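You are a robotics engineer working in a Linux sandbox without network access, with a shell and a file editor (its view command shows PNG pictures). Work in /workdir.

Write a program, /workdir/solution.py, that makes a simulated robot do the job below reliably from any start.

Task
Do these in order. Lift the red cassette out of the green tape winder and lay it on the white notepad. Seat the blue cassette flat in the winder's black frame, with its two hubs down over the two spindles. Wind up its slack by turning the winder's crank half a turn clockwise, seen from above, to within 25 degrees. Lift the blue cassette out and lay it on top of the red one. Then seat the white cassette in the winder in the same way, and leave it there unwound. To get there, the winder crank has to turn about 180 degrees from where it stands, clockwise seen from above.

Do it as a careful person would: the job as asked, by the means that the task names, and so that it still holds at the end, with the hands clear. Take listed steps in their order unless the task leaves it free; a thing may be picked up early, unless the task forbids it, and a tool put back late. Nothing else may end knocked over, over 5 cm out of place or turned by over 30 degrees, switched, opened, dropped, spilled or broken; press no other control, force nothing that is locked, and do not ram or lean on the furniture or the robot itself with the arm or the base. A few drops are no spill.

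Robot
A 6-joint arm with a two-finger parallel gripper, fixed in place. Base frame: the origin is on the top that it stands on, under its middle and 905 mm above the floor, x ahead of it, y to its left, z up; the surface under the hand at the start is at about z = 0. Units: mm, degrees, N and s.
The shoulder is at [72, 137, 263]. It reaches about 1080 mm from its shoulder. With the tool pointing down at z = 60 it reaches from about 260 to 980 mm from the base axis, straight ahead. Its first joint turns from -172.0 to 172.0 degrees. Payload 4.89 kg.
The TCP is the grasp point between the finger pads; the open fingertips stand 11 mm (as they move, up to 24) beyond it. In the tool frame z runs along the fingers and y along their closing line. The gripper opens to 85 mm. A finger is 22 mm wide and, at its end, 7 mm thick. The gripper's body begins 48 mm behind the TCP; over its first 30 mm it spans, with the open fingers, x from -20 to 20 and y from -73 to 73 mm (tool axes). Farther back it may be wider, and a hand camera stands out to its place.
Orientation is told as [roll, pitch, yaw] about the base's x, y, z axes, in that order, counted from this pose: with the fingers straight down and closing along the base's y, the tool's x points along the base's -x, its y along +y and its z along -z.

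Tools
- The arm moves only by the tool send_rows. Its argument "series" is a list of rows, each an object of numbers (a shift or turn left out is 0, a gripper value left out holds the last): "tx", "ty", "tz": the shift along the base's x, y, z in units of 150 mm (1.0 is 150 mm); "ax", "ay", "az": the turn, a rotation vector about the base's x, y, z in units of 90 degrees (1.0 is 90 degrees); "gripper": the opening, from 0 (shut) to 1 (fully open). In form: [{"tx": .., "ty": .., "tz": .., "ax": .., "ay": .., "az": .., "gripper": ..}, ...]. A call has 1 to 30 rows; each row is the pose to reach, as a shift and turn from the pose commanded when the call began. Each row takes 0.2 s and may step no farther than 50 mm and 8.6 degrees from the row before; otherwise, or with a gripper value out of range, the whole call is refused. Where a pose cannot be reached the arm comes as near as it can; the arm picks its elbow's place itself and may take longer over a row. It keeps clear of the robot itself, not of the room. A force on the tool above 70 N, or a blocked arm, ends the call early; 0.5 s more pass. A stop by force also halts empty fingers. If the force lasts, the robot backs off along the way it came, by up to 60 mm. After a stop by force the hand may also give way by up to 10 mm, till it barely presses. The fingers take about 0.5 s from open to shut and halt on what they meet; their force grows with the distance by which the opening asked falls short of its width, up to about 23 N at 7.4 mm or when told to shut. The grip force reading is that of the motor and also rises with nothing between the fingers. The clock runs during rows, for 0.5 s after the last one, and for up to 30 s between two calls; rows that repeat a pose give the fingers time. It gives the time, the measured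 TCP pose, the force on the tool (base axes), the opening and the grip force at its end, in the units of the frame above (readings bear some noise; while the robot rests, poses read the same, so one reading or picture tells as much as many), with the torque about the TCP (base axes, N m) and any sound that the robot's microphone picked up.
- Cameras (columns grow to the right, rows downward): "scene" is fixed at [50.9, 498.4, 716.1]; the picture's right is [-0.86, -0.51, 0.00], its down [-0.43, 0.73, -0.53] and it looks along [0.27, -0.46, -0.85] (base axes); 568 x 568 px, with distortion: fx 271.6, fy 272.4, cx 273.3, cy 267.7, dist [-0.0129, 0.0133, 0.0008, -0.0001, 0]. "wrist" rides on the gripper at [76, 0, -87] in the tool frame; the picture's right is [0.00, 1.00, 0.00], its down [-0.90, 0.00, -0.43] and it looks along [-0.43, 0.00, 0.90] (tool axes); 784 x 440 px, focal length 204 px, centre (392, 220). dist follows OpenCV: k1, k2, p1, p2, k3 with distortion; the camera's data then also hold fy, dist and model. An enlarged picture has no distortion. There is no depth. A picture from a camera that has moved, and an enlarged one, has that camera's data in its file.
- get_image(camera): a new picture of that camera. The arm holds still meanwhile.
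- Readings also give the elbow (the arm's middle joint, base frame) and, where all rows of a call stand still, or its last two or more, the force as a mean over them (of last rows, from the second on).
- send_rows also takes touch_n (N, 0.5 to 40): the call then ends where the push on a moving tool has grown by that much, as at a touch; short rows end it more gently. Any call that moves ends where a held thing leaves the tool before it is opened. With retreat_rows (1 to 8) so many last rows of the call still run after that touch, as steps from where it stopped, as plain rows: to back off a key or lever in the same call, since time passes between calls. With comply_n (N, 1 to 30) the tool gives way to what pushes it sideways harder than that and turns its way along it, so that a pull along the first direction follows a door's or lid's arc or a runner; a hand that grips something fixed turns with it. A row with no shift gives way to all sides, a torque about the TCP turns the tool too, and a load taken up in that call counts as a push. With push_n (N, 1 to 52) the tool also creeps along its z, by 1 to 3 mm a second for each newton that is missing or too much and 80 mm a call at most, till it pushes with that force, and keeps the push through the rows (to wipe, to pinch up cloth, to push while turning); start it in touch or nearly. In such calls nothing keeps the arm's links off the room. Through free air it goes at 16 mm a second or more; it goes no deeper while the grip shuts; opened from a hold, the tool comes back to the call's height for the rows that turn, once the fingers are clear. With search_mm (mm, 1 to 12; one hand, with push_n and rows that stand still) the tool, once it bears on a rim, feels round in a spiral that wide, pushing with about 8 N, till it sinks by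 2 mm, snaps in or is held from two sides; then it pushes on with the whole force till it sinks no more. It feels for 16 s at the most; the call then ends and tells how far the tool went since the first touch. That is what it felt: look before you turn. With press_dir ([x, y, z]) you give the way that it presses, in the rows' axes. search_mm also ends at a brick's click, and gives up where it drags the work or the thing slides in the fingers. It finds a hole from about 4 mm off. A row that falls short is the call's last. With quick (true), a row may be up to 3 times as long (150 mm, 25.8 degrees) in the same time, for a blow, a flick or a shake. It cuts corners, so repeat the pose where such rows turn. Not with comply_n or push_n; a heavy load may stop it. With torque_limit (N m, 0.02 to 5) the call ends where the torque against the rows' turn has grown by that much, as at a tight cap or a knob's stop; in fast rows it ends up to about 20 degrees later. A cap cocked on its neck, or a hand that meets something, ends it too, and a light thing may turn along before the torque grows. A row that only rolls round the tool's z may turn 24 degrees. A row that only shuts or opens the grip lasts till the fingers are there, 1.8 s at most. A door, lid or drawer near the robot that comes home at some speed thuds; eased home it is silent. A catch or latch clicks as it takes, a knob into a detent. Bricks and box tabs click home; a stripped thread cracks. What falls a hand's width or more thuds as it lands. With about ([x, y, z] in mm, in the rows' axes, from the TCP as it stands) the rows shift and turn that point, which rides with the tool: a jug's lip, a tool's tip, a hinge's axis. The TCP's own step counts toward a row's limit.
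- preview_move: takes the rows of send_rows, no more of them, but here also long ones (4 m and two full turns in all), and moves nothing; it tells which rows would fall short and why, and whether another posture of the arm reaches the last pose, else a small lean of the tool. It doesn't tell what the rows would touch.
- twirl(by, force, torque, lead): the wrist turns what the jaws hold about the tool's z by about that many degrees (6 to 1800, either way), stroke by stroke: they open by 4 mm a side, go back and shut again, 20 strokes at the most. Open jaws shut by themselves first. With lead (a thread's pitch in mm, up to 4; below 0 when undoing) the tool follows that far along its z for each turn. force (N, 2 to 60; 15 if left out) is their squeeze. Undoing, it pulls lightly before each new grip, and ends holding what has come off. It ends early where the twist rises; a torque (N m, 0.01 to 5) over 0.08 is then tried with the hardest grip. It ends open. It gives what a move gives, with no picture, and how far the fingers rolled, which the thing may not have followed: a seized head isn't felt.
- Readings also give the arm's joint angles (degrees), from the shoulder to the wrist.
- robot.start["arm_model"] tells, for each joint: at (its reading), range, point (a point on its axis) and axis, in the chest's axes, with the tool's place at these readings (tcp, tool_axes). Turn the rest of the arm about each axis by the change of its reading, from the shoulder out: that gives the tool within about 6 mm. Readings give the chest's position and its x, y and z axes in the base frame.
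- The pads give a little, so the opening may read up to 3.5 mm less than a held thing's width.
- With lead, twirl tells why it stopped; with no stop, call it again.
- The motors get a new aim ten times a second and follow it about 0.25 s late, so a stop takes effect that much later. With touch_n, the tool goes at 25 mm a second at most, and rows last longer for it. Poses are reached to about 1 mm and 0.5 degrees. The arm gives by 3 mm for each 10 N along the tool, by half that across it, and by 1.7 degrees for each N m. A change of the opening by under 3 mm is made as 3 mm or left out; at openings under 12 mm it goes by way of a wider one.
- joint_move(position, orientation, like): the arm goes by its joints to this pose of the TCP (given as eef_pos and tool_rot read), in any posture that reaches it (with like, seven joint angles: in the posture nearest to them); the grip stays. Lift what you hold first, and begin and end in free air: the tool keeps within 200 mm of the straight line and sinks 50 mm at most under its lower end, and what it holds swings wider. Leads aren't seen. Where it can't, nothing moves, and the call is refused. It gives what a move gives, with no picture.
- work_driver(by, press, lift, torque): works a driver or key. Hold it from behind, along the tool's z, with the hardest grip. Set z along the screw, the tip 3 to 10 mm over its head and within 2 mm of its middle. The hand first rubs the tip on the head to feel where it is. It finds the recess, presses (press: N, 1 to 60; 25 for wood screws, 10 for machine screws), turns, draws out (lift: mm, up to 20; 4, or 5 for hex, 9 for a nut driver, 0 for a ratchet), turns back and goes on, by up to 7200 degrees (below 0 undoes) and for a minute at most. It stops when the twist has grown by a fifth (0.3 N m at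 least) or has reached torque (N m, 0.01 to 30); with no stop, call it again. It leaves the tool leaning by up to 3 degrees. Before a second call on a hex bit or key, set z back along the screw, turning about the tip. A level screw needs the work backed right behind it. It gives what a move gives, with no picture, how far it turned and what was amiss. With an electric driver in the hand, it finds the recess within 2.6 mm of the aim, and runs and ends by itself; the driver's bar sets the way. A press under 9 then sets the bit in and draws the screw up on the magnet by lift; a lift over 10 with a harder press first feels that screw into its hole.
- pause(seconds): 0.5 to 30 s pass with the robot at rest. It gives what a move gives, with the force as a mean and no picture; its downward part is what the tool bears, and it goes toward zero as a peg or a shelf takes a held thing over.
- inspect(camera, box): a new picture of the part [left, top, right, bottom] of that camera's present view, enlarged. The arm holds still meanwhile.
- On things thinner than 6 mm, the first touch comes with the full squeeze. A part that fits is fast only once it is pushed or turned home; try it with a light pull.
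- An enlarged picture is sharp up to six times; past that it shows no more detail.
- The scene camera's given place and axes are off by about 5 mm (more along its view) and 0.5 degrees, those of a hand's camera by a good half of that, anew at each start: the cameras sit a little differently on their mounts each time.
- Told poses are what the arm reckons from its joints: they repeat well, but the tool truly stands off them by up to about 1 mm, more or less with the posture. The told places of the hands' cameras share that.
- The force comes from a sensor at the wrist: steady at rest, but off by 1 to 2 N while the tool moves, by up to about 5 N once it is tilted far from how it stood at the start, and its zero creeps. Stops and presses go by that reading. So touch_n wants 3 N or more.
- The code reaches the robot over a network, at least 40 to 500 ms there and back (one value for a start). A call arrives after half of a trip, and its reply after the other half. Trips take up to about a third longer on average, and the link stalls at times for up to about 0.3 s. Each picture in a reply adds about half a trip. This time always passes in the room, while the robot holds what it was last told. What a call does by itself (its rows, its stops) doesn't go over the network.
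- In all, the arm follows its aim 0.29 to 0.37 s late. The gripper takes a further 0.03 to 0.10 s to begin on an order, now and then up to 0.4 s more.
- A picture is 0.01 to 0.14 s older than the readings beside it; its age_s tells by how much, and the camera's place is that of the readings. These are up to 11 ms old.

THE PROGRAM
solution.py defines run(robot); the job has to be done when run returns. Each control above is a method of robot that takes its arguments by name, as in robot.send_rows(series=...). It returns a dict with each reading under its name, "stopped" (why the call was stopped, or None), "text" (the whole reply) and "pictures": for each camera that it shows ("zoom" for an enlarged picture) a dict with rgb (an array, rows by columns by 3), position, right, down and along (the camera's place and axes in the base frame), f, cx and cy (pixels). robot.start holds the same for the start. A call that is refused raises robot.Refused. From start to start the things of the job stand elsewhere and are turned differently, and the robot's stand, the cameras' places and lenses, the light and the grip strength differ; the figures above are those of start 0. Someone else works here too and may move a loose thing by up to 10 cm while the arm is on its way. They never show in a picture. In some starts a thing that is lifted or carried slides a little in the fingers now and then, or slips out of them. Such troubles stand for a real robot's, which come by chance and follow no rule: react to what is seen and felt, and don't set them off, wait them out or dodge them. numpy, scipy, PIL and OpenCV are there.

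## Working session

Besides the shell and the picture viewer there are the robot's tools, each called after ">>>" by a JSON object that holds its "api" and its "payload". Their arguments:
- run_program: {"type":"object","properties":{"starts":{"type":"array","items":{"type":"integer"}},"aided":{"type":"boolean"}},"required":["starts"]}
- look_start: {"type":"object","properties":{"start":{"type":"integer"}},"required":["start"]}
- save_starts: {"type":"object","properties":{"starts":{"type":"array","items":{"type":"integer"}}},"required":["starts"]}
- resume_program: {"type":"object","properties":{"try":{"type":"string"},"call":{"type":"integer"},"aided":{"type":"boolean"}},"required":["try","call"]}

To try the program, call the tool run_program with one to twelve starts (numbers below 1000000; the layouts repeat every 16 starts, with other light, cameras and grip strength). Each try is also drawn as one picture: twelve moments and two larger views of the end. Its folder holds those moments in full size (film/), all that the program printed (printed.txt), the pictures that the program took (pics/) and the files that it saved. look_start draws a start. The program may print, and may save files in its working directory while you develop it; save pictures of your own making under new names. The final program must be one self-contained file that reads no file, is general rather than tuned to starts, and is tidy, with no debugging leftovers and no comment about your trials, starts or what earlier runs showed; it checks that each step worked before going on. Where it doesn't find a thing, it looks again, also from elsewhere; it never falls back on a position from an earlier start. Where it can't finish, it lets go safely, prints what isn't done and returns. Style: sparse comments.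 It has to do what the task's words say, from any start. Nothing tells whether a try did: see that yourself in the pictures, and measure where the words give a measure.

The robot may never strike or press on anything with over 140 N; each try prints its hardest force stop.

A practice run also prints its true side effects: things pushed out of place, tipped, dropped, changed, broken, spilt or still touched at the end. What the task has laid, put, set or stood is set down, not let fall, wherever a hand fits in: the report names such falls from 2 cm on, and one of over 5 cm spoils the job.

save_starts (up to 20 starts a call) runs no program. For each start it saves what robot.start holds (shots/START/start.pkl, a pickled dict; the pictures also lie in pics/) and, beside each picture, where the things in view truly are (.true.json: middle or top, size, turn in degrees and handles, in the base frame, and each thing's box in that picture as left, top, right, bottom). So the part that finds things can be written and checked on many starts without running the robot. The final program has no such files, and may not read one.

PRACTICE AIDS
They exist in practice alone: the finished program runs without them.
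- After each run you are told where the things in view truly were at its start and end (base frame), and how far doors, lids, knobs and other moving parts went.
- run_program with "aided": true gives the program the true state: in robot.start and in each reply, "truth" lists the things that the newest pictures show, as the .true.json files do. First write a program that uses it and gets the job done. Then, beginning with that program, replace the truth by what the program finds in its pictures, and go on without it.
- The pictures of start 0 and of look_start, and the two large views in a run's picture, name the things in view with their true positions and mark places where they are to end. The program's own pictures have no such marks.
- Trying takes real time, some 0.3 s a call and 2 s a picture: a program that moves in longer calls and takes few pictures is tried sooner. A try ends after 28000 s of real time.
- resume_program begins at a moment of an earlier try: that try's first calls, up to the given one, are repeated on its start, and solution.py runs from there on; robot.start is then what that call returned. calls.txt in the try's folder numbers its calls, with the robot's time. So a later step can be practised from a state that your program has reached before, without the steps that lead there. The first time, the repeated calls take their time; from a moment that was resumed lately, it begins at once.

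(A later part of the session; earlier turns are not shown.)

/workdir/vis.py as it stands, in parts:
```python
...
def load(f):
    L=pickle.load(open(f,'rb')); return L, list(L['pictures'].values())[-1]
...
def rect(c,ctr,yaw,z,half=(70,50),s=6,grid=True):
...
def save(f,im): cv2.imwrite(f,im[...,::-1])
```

```bash
cd /workdir && ls -la . src runs | head -100 && cat src/a_see.py
```

```text
.:
total 64
drwxr-xr-x  8 agent agent 4096 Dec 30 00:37 .
drwxr-xr-x 22 root  root  4096 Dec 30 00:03 ..
drwxr-xr-x  2 agent agent 4096 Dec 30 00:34 __pycache__
-rw-r--r--  1 agent agent 1242 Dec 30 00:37 bundle.pkl
-rw-r--r--  1 agent agent 1587 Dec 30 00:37 bundle.py
-rw-r--r--  1 agent agent 1578 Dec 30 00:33 dev.py
-rw-r--r--  1 agent agent 1047 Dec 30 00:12 lay.py
-rw-r--r--  1 agent agent  302 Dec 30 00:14 mont.py
drwxr-xr-x  2 agent agent 4096 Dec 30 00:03 pics
drwxr-xr-x 18 agent agent 4096 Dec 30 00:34 runs
drwxr-xr-x 18 agent agent 4096 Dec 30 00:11 shots
-rw-r--r--  1 agent agent 1462 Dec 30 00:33 solution.py
drwxr-xr-x  2 agent agent 4096 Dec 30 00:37 src
drwxr-xr-x  3 agent agent 4096 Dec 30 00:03 start0
-rw-r--r--  1 agent agent  654 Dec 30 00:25 tri.py
-rw-r--r--  1 agent agent 1195 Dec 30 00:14 vis.py

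runs:
total 72
drwxr-xr-x 18 agent agent 4096 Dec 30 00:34 .
drwxr-xr-x  8 agent agent 4096 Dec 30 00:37 ..
drwxr-xr-x  4 agent agent 4096 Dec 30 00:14 002_start0
drwxr-xr-x  4 agent agent 4096 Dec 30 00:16 003_start0
drwxr-xr-x  4 agent agent 4096 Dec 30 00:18 004_start0
drwxr-xr-x  3 agent agent 4096 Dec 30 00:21 005_start0
drwxr-xr-x  4 agent agent 4096 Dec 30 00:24 006_start6
drwxr-xr-x  4 agent agent 4096 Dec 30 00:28 007_start0
drwxr-xr-x  4 agent agent 4096 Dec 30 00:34 008_start0
drwxr-xr-x  4 agent agent 4096 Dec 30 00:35 008_start10
drwxr-xr-x  4 agent agent 4096 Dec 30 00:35 008_start12
drwxr-xr-x  4 agent agent 4096 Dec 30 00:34 008_start14
drwxr-xr-x  4 agent agent 4096 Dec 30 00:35 008_start15
drwxr-xr-x  4 agent agent 4096 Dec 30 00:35 008_start20
drwxr-xr-x  4 agent agent 4096 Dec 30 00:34 008_start3
drwxr-xr-x  4 agent agent 4096 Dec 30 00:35 008_start5
drwxr-xr-x  4 agent agent 4096 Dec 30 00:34 008_start6
drwxr-xr-x  4 agent agent 4096 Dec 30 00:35 008_start8

src:
total 20
drwxr-xr-x 2 agent agent  4096 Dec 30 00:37 .
drwxr-xr-x 8 agent agent  4096 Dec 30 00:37 ..
-rw-r--r-- 1 agent agent 10987 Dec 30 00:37 a_see.py
"""Swap cassettes in a tape winder and wind one of them, guided by the wrist camera."""
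from collections import namedtuple

import cv2
import numpy as np
from scipy.ndimage import gaussian_filter1d
from scipy.spatial.transform import Rotation

# Lengths are in mm, angles in degrees. A thing's frame lies in the middle of its top face, with x
# along its length. The winder's lies on the floor of its well, with -y towards the crank.
LENGTH, WIDTH, THICK = 100.0, 63.0, 10.0
PAD_LENGTH, PAD_WIDTH, PAD_THICK = 130.0, 105.0, 16.0
DECK, FRAME = 40.0, 6.0
PIVOT, CRANK_ARM, KNOB_RADIUS, KNOB_FOOT, KNOB_TOP = (0.0, -90.0), 28.0, 6.5, 7.0, 39.0

LABEL, WINDOW, HOLE, RING = (210, 195, 150), (75, 50, 35), (30, 28, 25), (225, 220, 210)
SHELL = {'red': (160, 40, 35), 'blue': (50, 80, 150), 'white': (205, 198, 185)}
BAND = {'red': (55, 105, 50), 'blue': (205, 115, 125), 'white': (45, 75, 140)}
GREEN, BLACK, DESK, PAPER = (60, 100, 60), (40, 37, 32), (150, 142, 125), (190, 178, 180)

UP = np.array([0.0, 0.0, 1.0])


# ---------------------------------------------------------------- geometry

def wrap(angle, period=360.0):
    return (angle + period / 2) % period - period / 2


def unit(v):
    return v / np.maximum(np.linalg.norm(v, axis=-1, keepdims=True), 1e-9)


def heading(angle):
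    return np.array([np.cos(np.radians(angle)), np.sin(np.radians(angle)), 0.0])


def bearing(v):
    return np.degrees(np.arctan2(v[1], v[0]))


def gap(a, b):
    return np.hypot(a[0] - b[0], a[1] - b[1])


class Pose:
    def __init__(self, p, R=np.eye(3)):
        self.p, self.R = np.array(p, float), R

    @staticmethod
    def at(p, yaw=0.0, lean=0.0, roll=0.0):
        return Pose(p, Rotation.from_euler('ZYX', [yaw, lean, roll], degrees=True).as_matrix())

    def __call__(self, points):
        return np.asarray(points, float) @ self.R.T + self.p

    def __mul__(self, other):
        return Pose(self(other.p), self.R @ other.R)

    def inv(self):
        return Pose(-self.R.T @ self.p, self.R.T)

    def shifted(self, d):
        return Pose(self.p + d, self.R)

    def raised(self, dz):
        return self.shifted(dz * UP)

    def nudged(self, d):
        return Pose(self.p + d[:3], Rotation.from_rotvec(d[3:], degrees=True).as_matrix() @ self.R)

    def turn_from(self, other):
        return Rotation.from_matrix(self.R @ other.R.T).as_rotvec(degrees=True)

    @property
    def angles(self):
        return Rotation.from_matrix(self.R).as_euler('ZYX', degrees=True)

    @property
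    def yaw(self):
        return bearing(self.R[:, 0])

    @property
    def tilt(self):
        return np.degrees(np.arccos(np.clip(self.R[2, 2], -1, 1)))


def corners(length, width, z=0.0):
    return np.array([[sx * length / 2, sy * width / 2, z] for sx, sy in ((1, 1), (-1, 1), (-1, -1), (1, -1))])


# ---------------------------------------------------------------- pictures

class View:
    """A picture with its camera, and a mask of the parts that the hand does not cover."""

    def __init__(self, picture, mount=np.zeros(3)):
        self.rgb = np.asarray(picture['rgb'], np.float32)
        self.axes = np.array([picture['right'], picture['down'], picture['along']], float)
        self.eye = np.asarray(picture['position'], float) + mount @ self.axes
        self.f = np.array([picture['f'], picture.get('fy', picture['f'])], float)
        self.centre = np.array([picture['cx'], picture['cy']], float) - 0.5
        self.dist = picture.get('dist')
        self.free = np.ones(self.rgb.shape[:2], np.uint8)

    def project(self, points):
        q = (points - self.eye) @ self.axes.T
        n = np.clip(q[..., :2] / np.maximum(q[..., 2:], 1e-3), -20, 20)
        if self.dist is not None:
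            k1, k2, p1, p2, k3 = self.dist[:5]
            x, y = n[..., 0], n[..., 1]
            r = np.minimum(x * x + y * y, 4.0)
            n = np.stack([x * k + 2 * p1 * x * y + p2 * (r + 2 * x * x),
                          y * k + 2 * p2 * x * y + p1 * (r + 2 * y * y)], -1)
        return n * self.f + self.centre

    def scale(self, points):
        return self.f[0] / np.maximum((points - self.eye) @ self.axes[2], 1.0)

    def sample(self, uv):
        uv = np.asarray(uv, np.float32)
        return cv2.remap(self.rgb, uv, None, cv2.INTER_LINEAR, borderMode=cv2.BORDER_REPLICATE)

    def shows(self, uv):
        i = np.rint(uv).astype(int)
        h, w = self.free.shape
        inside = (i[..., 0] >= 0) & (i[..., 0] < w) & (i[..., 1] >= 0) & (i[..., 1] < h)
        return inside & (self.free[i[..., 1].clip(0, h - 1), i[..., 0].clip(0, w - 1)] > 0)

    def cover(self, uv):
        cv2.fillPoly(self.free, [np.rint(uv).astype(np.int32)], 0)

    def cover_fingers(self, width):
        s = (85.0 - width) / 113.0
        half = np.array([[0, 0.63], [0.28, 0.63], [0.36, 0.68], [0.43 - 0.9 * s, 0.56],
                         [0.33 - 0.62 * s, 0.27 - 0.1 * s], [0.335 - 0.62 * s, 0.13 - 0.13 * s],
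                         [0.45 - 0.65 * s, 0.13 - 0.13 * s], [0.72 - s, 0.38 - 0.25 * s],
                         [1.08 - 0.9 * s, 0.43 - 0.3 * s], [1.75, 1.1], [0, 1.1]])
        for side in (1, -1):
            self.cover(half * [side, 1] * self.f + self.centre)

    def cover_cassette(self, pose):
        box = np.vstack([corners(LENGTH + 3, WIDTH + 3, z) for z in (0, -THICK)])
        self.cover(cv2.convexHull(self.project(pose(box)).astype(np.float32))[:, 0])


# ---------------------------------------------------------------- fitting models to edges

Fit = namedtuple('Fit', 'pose score seen')


class Edges:
    """Points on a model's edges, each with its direction, its normal and the colour step across it."""

    def __init__(self):
        self.rows = []

    def line(self, a, b, normal, inner, outer, drop=0.0, spacing=3.0):
        a, b = np.array(a, float), np.array(b, float)
        n = max(2, round(np.linalg.norm(b - a) / spacing))
        step = np.subtract(outer, inner)
        self.rows += [np.r_[a + (b - a) * t, unit(b - a), normal, step, drop] for t in (np.arange(n) + 0.5) / n]

    def box(self, centre, length, width, inner, outer, drop=0.0, trim=1.0, spacing=3.0):
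        """drop is the height of a wall, whose foot makes the outline wherever it faces the camera."""
        for normal, out, half in (((0, 1, 0), width, length), ((1, 0, 0), length, width)):
            for n in (np.array(normal), -np.array(normal)):
                middle, along = centre + n * out / 2, np.cross(UP, n) * (half / 2 - trim)
                self.line(middle - along, middle + along, n, inner, outer, drop, spacing)

    def circle(self, centre, radius, inner, outer, count=12):
        for angle in np.arange(count) * 360 / count:
            n = heading(angle)
            self.rows.append(np.r_[centre + radius * n, np.cross(UP, n), n, np.subtract(outer, inner), 0])

    def placed(self, pose, eye):
        a = np.array(self.rows)
        points, tangents, normals = pose(a[:, :3]), a[:, 3:6] @ pose.R.T, a[:, 6:9] @ pose.R.T
        facing = np.sum((eye - points) * normals, 1) > 0
        return points - np.outer(a[:, 12] * facing, pose.R[:, 2]), tangents, normals, a[:, 9:12]


def trace(view, points, tangents, normals, steps, reach):
    """Searches across each edge point for its colour step. Gives the places found in the picture, the
    search directions, and which points are in view and which were found."""
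    uv = view.project(points)
    along = unit(view.project(points + tangents) - uv)
    across = along[:, ::-1] * [1, -1]
    across *= np.sign(np.sum((view.project(points + normals) - uv) * across, 1))[:, None]
    scale = np.median(view.scale(points))
    half = int(np.ceil(max(reach * scale, 2)))
    s = np.arange(-half - 4, half + 5.0)
    grid = uv[:, None] + s[:, None] * across[:, None]
    side = max(1.0, 0.7 * scale)
    colours = sum(view.sample(grid + k * side * along[:, None]) for k in (-1, 0, 1)) / 3
    blur = max(0.8, half / 8)
    slope = gaussian_filter1d(np.einsum('nsc,nc->ns', colours, unit(steps)), blur, axis=1, order=1)
    shown = view.shows(grid)
    i = np.argmax((slope * shown * np.exp(-0.5 * (s / half) ** 2))[:, 4:-4], 1) + 4
    n = np.arange(len(uv))
    before, peak, after = slope[n, i - 1], slope[n, i], slope[n, i + 1]
    offset = s[i] + np.clip(0.5 * (after - before) / np.maximum(2 * peak - before - after, 1e-6), -1, 1)
    light = np.percentile(colours.mean(2), 90) / 180
    strong = peak * np.hypot(blur, 1.2) * 2.5 > 0.2 * light * np.linalg.norm(steps, axis=1)
    visible = shown[:, half + 2:half + 7].all(1)
    return uv + offset[:, None] * across, across, visible, visible & strong & (peak >= np.maximum(before, after))


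def fit(view, edges, start, slack, reaches=(6, 4, 2.5, 1.5, 1)):
    """Moves a model from start onto its edges. slack tells how far each of x, y, z and the turns about
    them may plausibly be off. The score is the share of visible edge points that agree."""
    pose, weight = start, 1 / np.array(slack, float) ** 2
    for reach in reaches:
        points, tangents, normals, steps = edges.placed(pose, view.eye)
        target, across, visible, found = trace(view, points, tangents, normals, steps, reach)
        if found.sum() < 8:
            return Fit(pose, 0.0, visible.mean())
        local, scale = pose.inv()(points), view.scale(points)

        def miss(candidate):
            return np.sum((view.project(candidate(local)) - target) * across, 1) / scale

        for _ in range(4):
            error = miss(pose)
            J = np.stack([(miss(pose.nudged(0.05 * d)) - error) / 0.05 for d in np.eye(6)], 1)
            w = found / (1 + (error / np.maximum(reach / 4, 0.4 / scale)) ** 2) / max(reach / 2, 0.5) ** 2
            drift = np.r_[pose.p - start.p, pose.turn_from(start)]
            pose = pose.nudged(-np.linalg.solve((J.T * w) @ J + np.diag(weight), (J.T * w) @ error + weight * drift))
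    agree = found & (np.abs(miss(pose)) < np.maximum(0.7, 0.7 / scale))
    return Fit(pose, agree.sum() / visible.sum(), visible.mean())


def cassette_edges(colour):
    e, shell, band = Edges(), SHELL[colour], BAND[colour]
    e.box(np.array([0, 18, 0]), 88, 17, LABEL, shell)
    e.box(np.zeros(3), 22, 9, WINDOW, shell, spacing=2)
    for sign in (1, -1):
        y = -12 + 2.5 * sign
        e.line((-43, y, 0), (43, y, 0), (0, sign, 0), band, LABEL)
        e.line((44 * sign, -14, 0), (44 * sign, -10, 0), (sign, 0, 0), band, shell, spacing=1)
    return e


def winder_edges(body):
    e = Edges()
    e.box(FRAME * UP, 110, 73, BLACK, GREEN, drop=FRAME, trim=3)
    if body:
        e.box(np.array([0, -50, -1]), 149, 189, (0, 60, 0), (60, 30, 40), trim=8, spacing=12)
    return e


def pad_edges():
    e = Edges()
    e.box(np.zeros(3), PAD_LENGTH, PAD_WIDTH, PAPER, DESK, trim=3)
    return e


CASSETTE_EDGES = {colour: cassette_edges(colour) for colour in SHELL}
FRAME_EDGES, WINDER_EDGES, PAD_EDGES = winder_edges(False), winder_edges(True), pad_edges()
```

```bash
cd /workdir && cat dev.py vis.py mont.py bundle.py solution.py
```

```text
import numpy as np, pickle, cv2
from scipy.spatial.transform import Rotation as Rot
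R0=np.diag([-1.,1,-1])
def rot(rpy): return Rot.from_euler('xyz',rpy,degrees=True)
class Arm:
    def __init__(s,robot):
        s.r=robot; s.last=robot.start; s.sync(); s.g=s.last['width']/85.1; s.n=0
    def sync(s):
        s.p=np.array(s.last['eef_pos'],float); s.R=rot(s.last['tool_rot'])
    def go(s,p=None,rpy=None,g=None,step=45,astep=8,hold=0,**kw):
        p=s.p if p is None else np.array(p,float); R=s.R if rpy is None else rot(rpy)
        d=p-s.p; rv=(R*s.R.inv()).as_rotvec(degrees=True)
        n=max(1,int(np.ceil(max(np.linalg.norm(d)/step,np.linalg.norm(rv)/astep))))
        if g is not None: s.g=g
        rows=[]
        for i in list(range(1,n+1))+[n]*hold:
            t=d*i/n/150; a=rv*i/n/90
            rows.append(dict(tx=t[0],ty=t[1],tz=t[2],ax=a[0],ay=a[1],az=a[2],gripper=min(1,s.g)))
        s.last=s.r.send_rows(series=[{k:float(v) for k,v in r.items()} for r in rows],**kw)
        s.p,s.R=p,R
        L=s.last
        if L['stopped'] or 'short' in L['text']: print('go',p.round(1),R.as_euler('xyz',degrees=True).round(1),'->',L['eef_pos'],L['tool_rot'],'F',L['force'],'T',L['torque'],'w',L['width'],L['finger_force'],'t',L['clock'],L['stopped'],list(L.get('pictures',{})))
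        if L['stopped']: s.sync()
        return L
    def save(s,name,L):
        pickle.dump(L,open(name+'.pkl','wb'))
    def shot(s,name,box=None,cam='wrist'):
        L=s.r.get_image(camera=cam) if box is None else s.r.inspect(camera=cam,box=box)
        s.save(name,L); return L
import numpy as np, cv2, pickle
def load(f):
    L=pickle.load(open(f,'rb')); return L, list(L['pictures'].values())[-1]
def proj(c,P):
    d=np.asarray(P,float)-c['position']; z=d@c['along']
    return np.stack([c['cx']+c['f']*(d@c['right'])/z, c['cy']+c['f']*(d@c['down'])/z],-1)
def ray(c,uv):
    uv=np.asarray(uv,float)
    return c['along']+((uv[...,0:1]-c['cx'])*c['right']+(uv[...,1:2]-c['cy'])*c['down'])/c['f']
def back(c,uv,z):
    r=ray(c,uv); return c['position']+r*((z-c['position'][2])/r[...,2:3])
def rect(c,ctr,yaw,z,half=(70,50),s=6,grid=True):
    a=np.radians(yaw); ex=np.array([np.cos(a),np.sin(a),0]); ey=np.array([-np.sin(a),np.cos(a),0])
    u=np.arange(-half[0]*s,half[0]*s+1)/s; v=-np.arange(-half[1]*s,half[1]*s+1)/s
    P=np.array([ctr[0],ctr[1],z])+u[None,:,None]*ex+v[:,None,None]*ey
    m=(proj(c,P)-0.5).astype(np.float32)
    im=cv2.remap(c['rgb'],m[...,0],m[...,1],cv2.INTER_CUBIC)
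    if grid:
        for x in range(-half[0]//10*10,half[0]+1,10):
            for y in range(-half[1]//10*10,half[1]+1,10):
                cv2.circle(im,((x+half[0])*s,(half[1]-y)*s),2 if x and y else 3,(0,255,255),-1)
    return im
def save(f,im): cv2.imwrite(f,im[...,::-1])
import sys
from PIL import Image
out=sys.argv[1]; n=int(sys.argv[2]); ims=[Image.open(f).convert('RGB') for f in sys.argv[3:]]
w=max(i.width for i in ims);h=max(i.height for i in ims)
m=Image.new('RGB',(w*n,h*((len(ims)+n-1)//n)))
for i,im in enumerate(ims): m.paste(im,(w*(i%n),h*(i//n)))
m.save(out)
import sys,pickle; sys.path.insert(0,'src')
from a_see import *
from scipy.optimize import least_squares
from vis import load,save
S=[0,3,5,6,8,10,12,14,15,20]
def well(s): 
    return Pose.at([520,-200,40],180) if s%16 not in(5,10,13) else Pose.at([(520-200)/2**.5,(-520-200)/2**.5,40],135)
def hand(L): return Pose(L['eef_pos'],Rotation.from_euler('xyz',L['tool_rot'],degrees=True).as_matrix())
if __name__=='__main__':
  out={}
  for s in S:
    obs=[];line=''
    for k in('red0','red90','red25','fing1'):
        if k=='fing1': continue
        L,p=load(f'runs/008_start{s}/{k}.pkl'); v=View(p); v.cover_fingers(85)
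        F=fit(v,CASSETTE_EDGES['red'],well(s).raised(10),[10,10,5,1,1,5],(8,6,4,2.5,1.5,1))
        pts,t,n,st=CASSETTE_EDGES['red'].placed(F.pose,v.eye); tg,ac,vis,fo=trace(v,pts,t,n,st,1)
        obs.append((p,F.pose.inv()(pts)[fo],tg[fo],ac[fo])); line+=' %.2f/%.2f'%(F.score,F.seen)
    def res(x):
        r=[x[3:6]/0.3*0.3,x[:3]/3*.3]
        P=well(s).raised(10).nudged(np.r_[x[6:9],0,0,x[9]])
        for p,loc,tg,ac in obs:
            v=View.__new__(View); ax=np.array([p['right'],p['down'],p['along']]); v.eye=p['position']+x[:3]@ax
            v.axes=Rotation.from_rotvec(x[3:6],degrees=True).as_matrix()@ax; v.f=np.array([p['f']]*2); v.centre=np.array([p['cx'],p['cy']])-.5; v.dist=None
            r.append(np.sum((v.project(P(loc))-tg)*ac,1)/3)
        return np.concatenate(r)
    r=least_squares(res,np.zeros(10),loss='soft_l1',f_scale=.2)
    print(s,line,r.x.round(2),'rms %.3f'%r.fun.std()); out[s]=r.x
  pickle.dump(out,open('bundle.pkl','wb'))
import sys; sys.path.insert(0,'/workdir')
from dev import *
def run(robot):
    a=Arm(robot)
    T=robot.start['truth']
    th=T if isinstance(T,list) else T.get('things',T)
    pickle.dump(robot.start,open('start.pkl','wb'))
    w=[t for t in th if t['name']=='winder tape well'][0]
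    y0=w['yaw']-180; Rz=Rot.from_euler('z',y0,degrees=True); o=np.array(w['top'][:2]+[0])
    def go(p,yaw,lean,local=True,g=None):
        R=Rot.from_euler('z',yaw+(y0 if local else 0),degrees=True)*Rot.from_euler('y',lean,degrees=True)
        a.go(o+Rz.apply(p) if local else p,R.as_euler('xyz',degrees=True),g=g)
    a.shot('fing0',[252,215,532,372])
    a.go(o+Rz.apply([0,150,260]))
    go([130,200,250],0,0); a.shot('surv1')
    go([-120,200,250],0,15); a.shot('surv2')
    go([20,45,160],0,15); a.shot('wind'); a.shot('fing1',[252,215,532,372])
    go([0,0,100],-90,0); a.shot('red90',[242,120,542,320])
    go([0,0,100],0,0); a.shot('red0',[242,120,542,320])
    go([10,0,95],0,25); a.shot('red25',[242,120,542,320])
    go([0,150,150],0,10)
    n=[t for t in th if t['name']=='notepad'][0]['centre']; d=np.array([n[0]-60,n[1],0]); az=np.degrees(np.arctan2(d[1],d[0]))
    go(np.array([n[0],n[1],130])+d/np.linalg.norm(d)*90,az,20,False); a.shot('pad')
    for i,t in enumerate([t for t in th if t['name']=='cassette' and t['centre'][2]<20][:2]):
        yaw=(t['yaw']-y0+90)%180-90+y0
        go(t['centre'][:2]+[120],yaw,0,False); a.shot('cas%d'%i,[212,100,572,320])
```

View /workdir/start0/pics/000_scene.png

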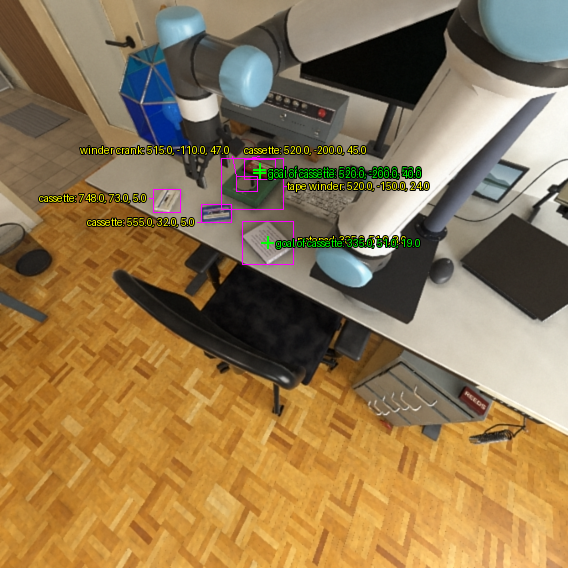

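View /workdir/start0/pics/000_wrist.png

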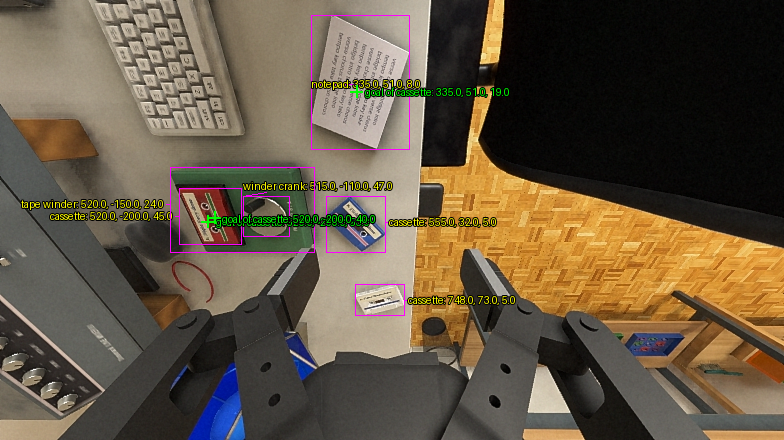

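```bash
cd /workdir && ls runs/008_start0 runs/008_start0/pics && mkdir -p tmp && cat > show.py <<'E'
import sys,pickle
from vis import *
from PIL import Image
out=sys.argv[1]; n=int(sys.argv[2]); ims=[Image.fromarray(load(f)[1]['rgb']) for f in sys.argv[3:]]
w=max(i.width for i in ims);h=max(i.height for i in ims)
m=Image.new('RGB',(w*n,h*((len(ims)+n-1)//n)))
for i,im in enumerate(ims): m.paste(im,(w*(i%n),h*(i//n)))
m.save(out)
E
python3 show.py tmp/a.png 2 runs/008_start10/{surv1,surv2,wind,pad,cas0,cas1}.pkl; python3 - <<'E'
import pickle
L=pickle.load(open('/workdir/runs/008_start10/surv1.pkl','rb'))
for t in L['truth']: print(t)
E
```

```text
runs/008_start0:
calls.txt
cas0.pkl
cas1.pkl
film
film.png
fing0.pkl
fing1.pkl
pad.pkl
pics
printed.txt
red0.pkl
red25.pkl
red90.pkl
solution.py
start.pkl
surv1.pkl
surv2.pkl
wind.pkl

runs/008_start0/pics:
000_scene.json
000_scene.png
000_wrist.json
000_wrist.png
001_zoom.json
001_zoom.png
004_wrist.json
004_wrist.png
007_wrist.json
007_wrist.png
009_wrist.json
009_wrist.png
010_zoom.json
010_zoom.png
013_zoom.json
013_zoom.png
015_zoom.json
015_zoom.png
018_zoom.json
018_zoom.png
021_wrist.json
021_wrist.png
024_zoom.json
024_zoom.png
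026_zoom.json
026_zoom.png
{'name': 'cassette', 'centre': [226.0, -509.0, 45.0], 'size': [100.0, 63.0, 10.0], 'yaw': 135.0, 'tilt': 0, 'foot_top_z': [40.0, 50.0]}
{'name': 'notepad', 'centre': [216.0, -243.0, 8.0], 'size': [130.0, 105.0, 16.0], 'yaw': -58.0, 'tilt': 0, 'foot_top_z': [0.0, 16.0]}
{'name': 'cassette', 'centre': [427.0, -280.0, 5.0], 'size': [100.0, 63.0, 10.0], 'yaw': -108.0, 'tilt': 0, 'foot_top_z': [0.0, 10.0]}
{'name': 'winder tape well', 'top': [226.0, -509.0, 40.0], 'size': [104.0, 67.0], 'yaw': 135.0}
{'name': 'winder crank', 'centre': [287.0, -442.0, 47.0], 'handles': [[270.0, -426.0, 66.0]], 'moves': 'turns', 'axis': [0.0, 0.0, -1.0], 'pivot': [290.0, -445.0, 44.0], 'now': 0.0, 'shut_open': [0.0, 360.0]}
{'name': 'cassette', 'centre': [384.0, -544.0, 5.0], 'size': [100.0, 63.0, 10.0], 'yaw': 32.0, 'tilt': 0, 'foot_top_z': [0.0, 10.0]}
{'name': 'tape winder', 'centre': [262.0, -474.0, 24.0], 'size': [150.0, 190.0, 48.0], 'yaw': 135.0, 'tilt': 0, 'foot_top_z': [0.0, 48.0]}
{'name': 'desk lantern', 'centre': [493.0, -776.0, 167.0], 'size': [280.0, 280.0, 334.0], 'yaw': 127.0, 'tilt': 0, 'foot_top_z': [0.0, 334.0]}
{'name': 'mixer mute switch', 'centre': [102.0, -654.0, 146.0], 'handles': [[103.0, -653.0, 146.0]], 'moves': 'turns', 'axis': [0.71, -0.71, 0.0], 'pivot': [90.0, -666.0, 141.0], 'now': -0.0, 'shut_open': [0.0, 48.0]}
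{'name': 'red patch lead', 'centre': [249.0, -732.0, 2.0], 'corners': [[216.0, -751.0, 2.0], [299.0, -778.0, 2.0], [285.0, -721.0, 2.0], [212.0, -699.0, 2.0]], 'top_z': 2.0}
{'name': 'furry microphone cover', 'centre': [163.0, -657.0, 21.0], 'corners': [[118.0, -648.0, 25.0], [175.0, -693.0, 20.0], [205.0, -648.0, 21.0], [148.0, -618.0, 14.0]], 'top_z': 45.0}
{'name': 'mixer mic knob', 'centre': [153.0, -761.0, 182.0], 'handles': [[154.0, -760.0, 184.0]], 'moves': 'turns', 'axis': [-0.55, -0.55, -0.64], 'pivot': [148.0, -766.0, 177.0], 'now': 0.0, 'shut_open': [0.0, 270.0]}
{'name': 'mixer modular knob', 'centre': [178.0, -786.0, 182.0], 'handles': [[180.0, -785.0, 184.0]], 'moves': 'turns', 'axis': [-0.55, -0.55, -0.64], 'pivot': [174.0, -791.0, 177.0], 'now': 0.0, 'shut_open': [0.0, 270.0]}
{'name': 'mixer looper knob', 'centre': [128.0, -735.0, 182.0], 'handles': [[129.0, -734.0, 184.0]], 'moves': 'turns', 'axis': [-0.55, -0.55, -0.64], 'pivot': [123.0, -740.0, 177.0], 'now': 0.0, 'shut_open': [0.0, 270.0]}
{'name': 'mixer drums knob', 'centre': [204.0, -812.0, 182.0], 'handles': [[205.0, -810.0, 184.0]], 'moves': 'turns', 'axis': [-0.55, -0.55, -0.64], 'pivot': [199.0, -816.0, 177.0], 'now': 0.0, 'shut_open': [0.0, 270.0]}
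{'name': 'mixer bass knob', 'centre': [102.0, -710.0, 182.0], 'handles': [[103.0, -709.0, 184.0]], 'moves': 'turns', 'axis': [-0.55, -0.55, -0.64], 'pivot': [97.0, -715.0, 177.0], 'now': 135.0, 'shut_open': [0.0, 270.0]}
```

View /workdir/tmp/a.png

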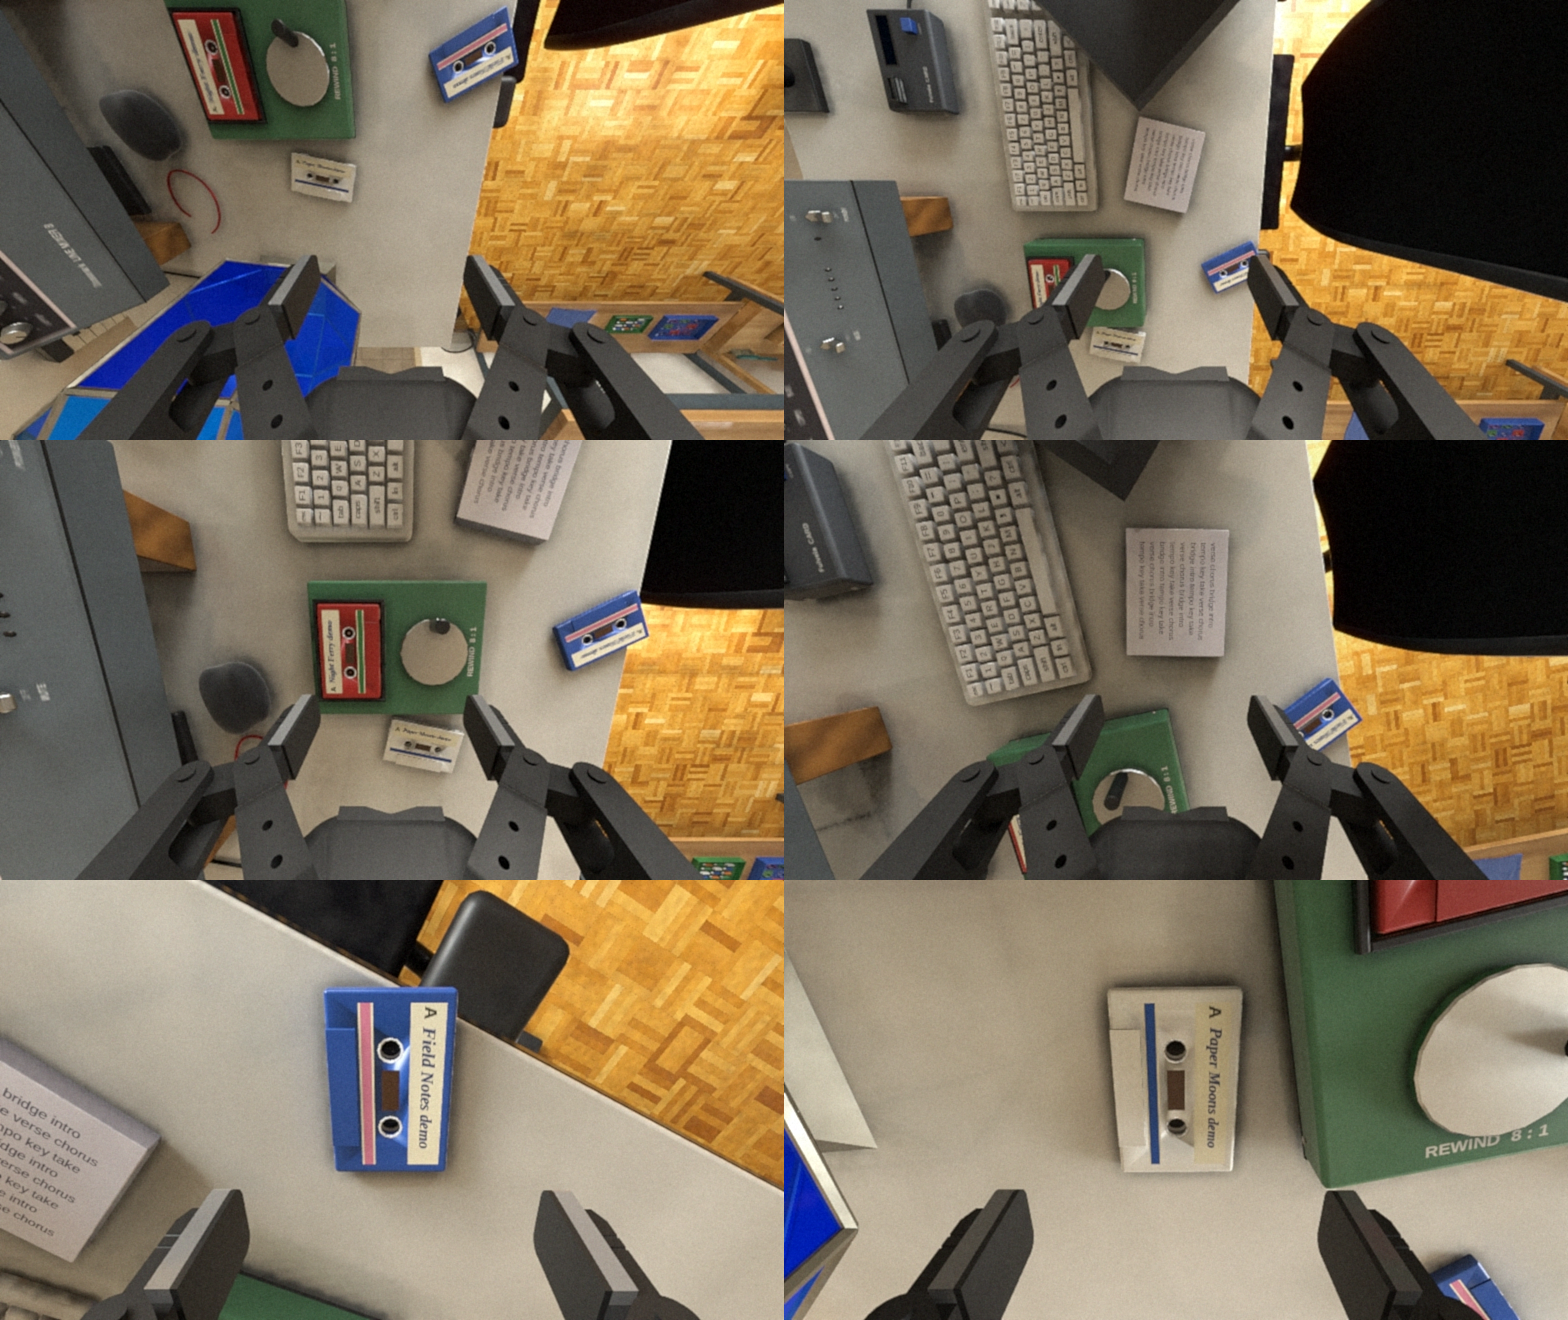

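```bash
cd /workdir && cat > t1.py <<'E'
from vis import *
import numpy as np
rows=[]
for s in (0,3,6,10,14):
    L,p=load(f'runs/008_start{s}/pad.pkl')
    n=[t for t in L['truth'] if t['name']=='notepad'][0]
    a=rect(p,n['centre'],n['yaw'],16,(90,110),2,False)
    L,p=load(f'runs/008_start{s}/wind.pkl')
    n=[t for t in L['truth'] if t['name']=='tape winder'][0]
    b=rect(p,n['centre'],n['yaw'],40,(90,110),2,False)
    rows.append(np.vstack([a,b]))
save('tmp/a.png',np.hstack(rows))
E
python3 t1.py
```

```text
(no output)
```

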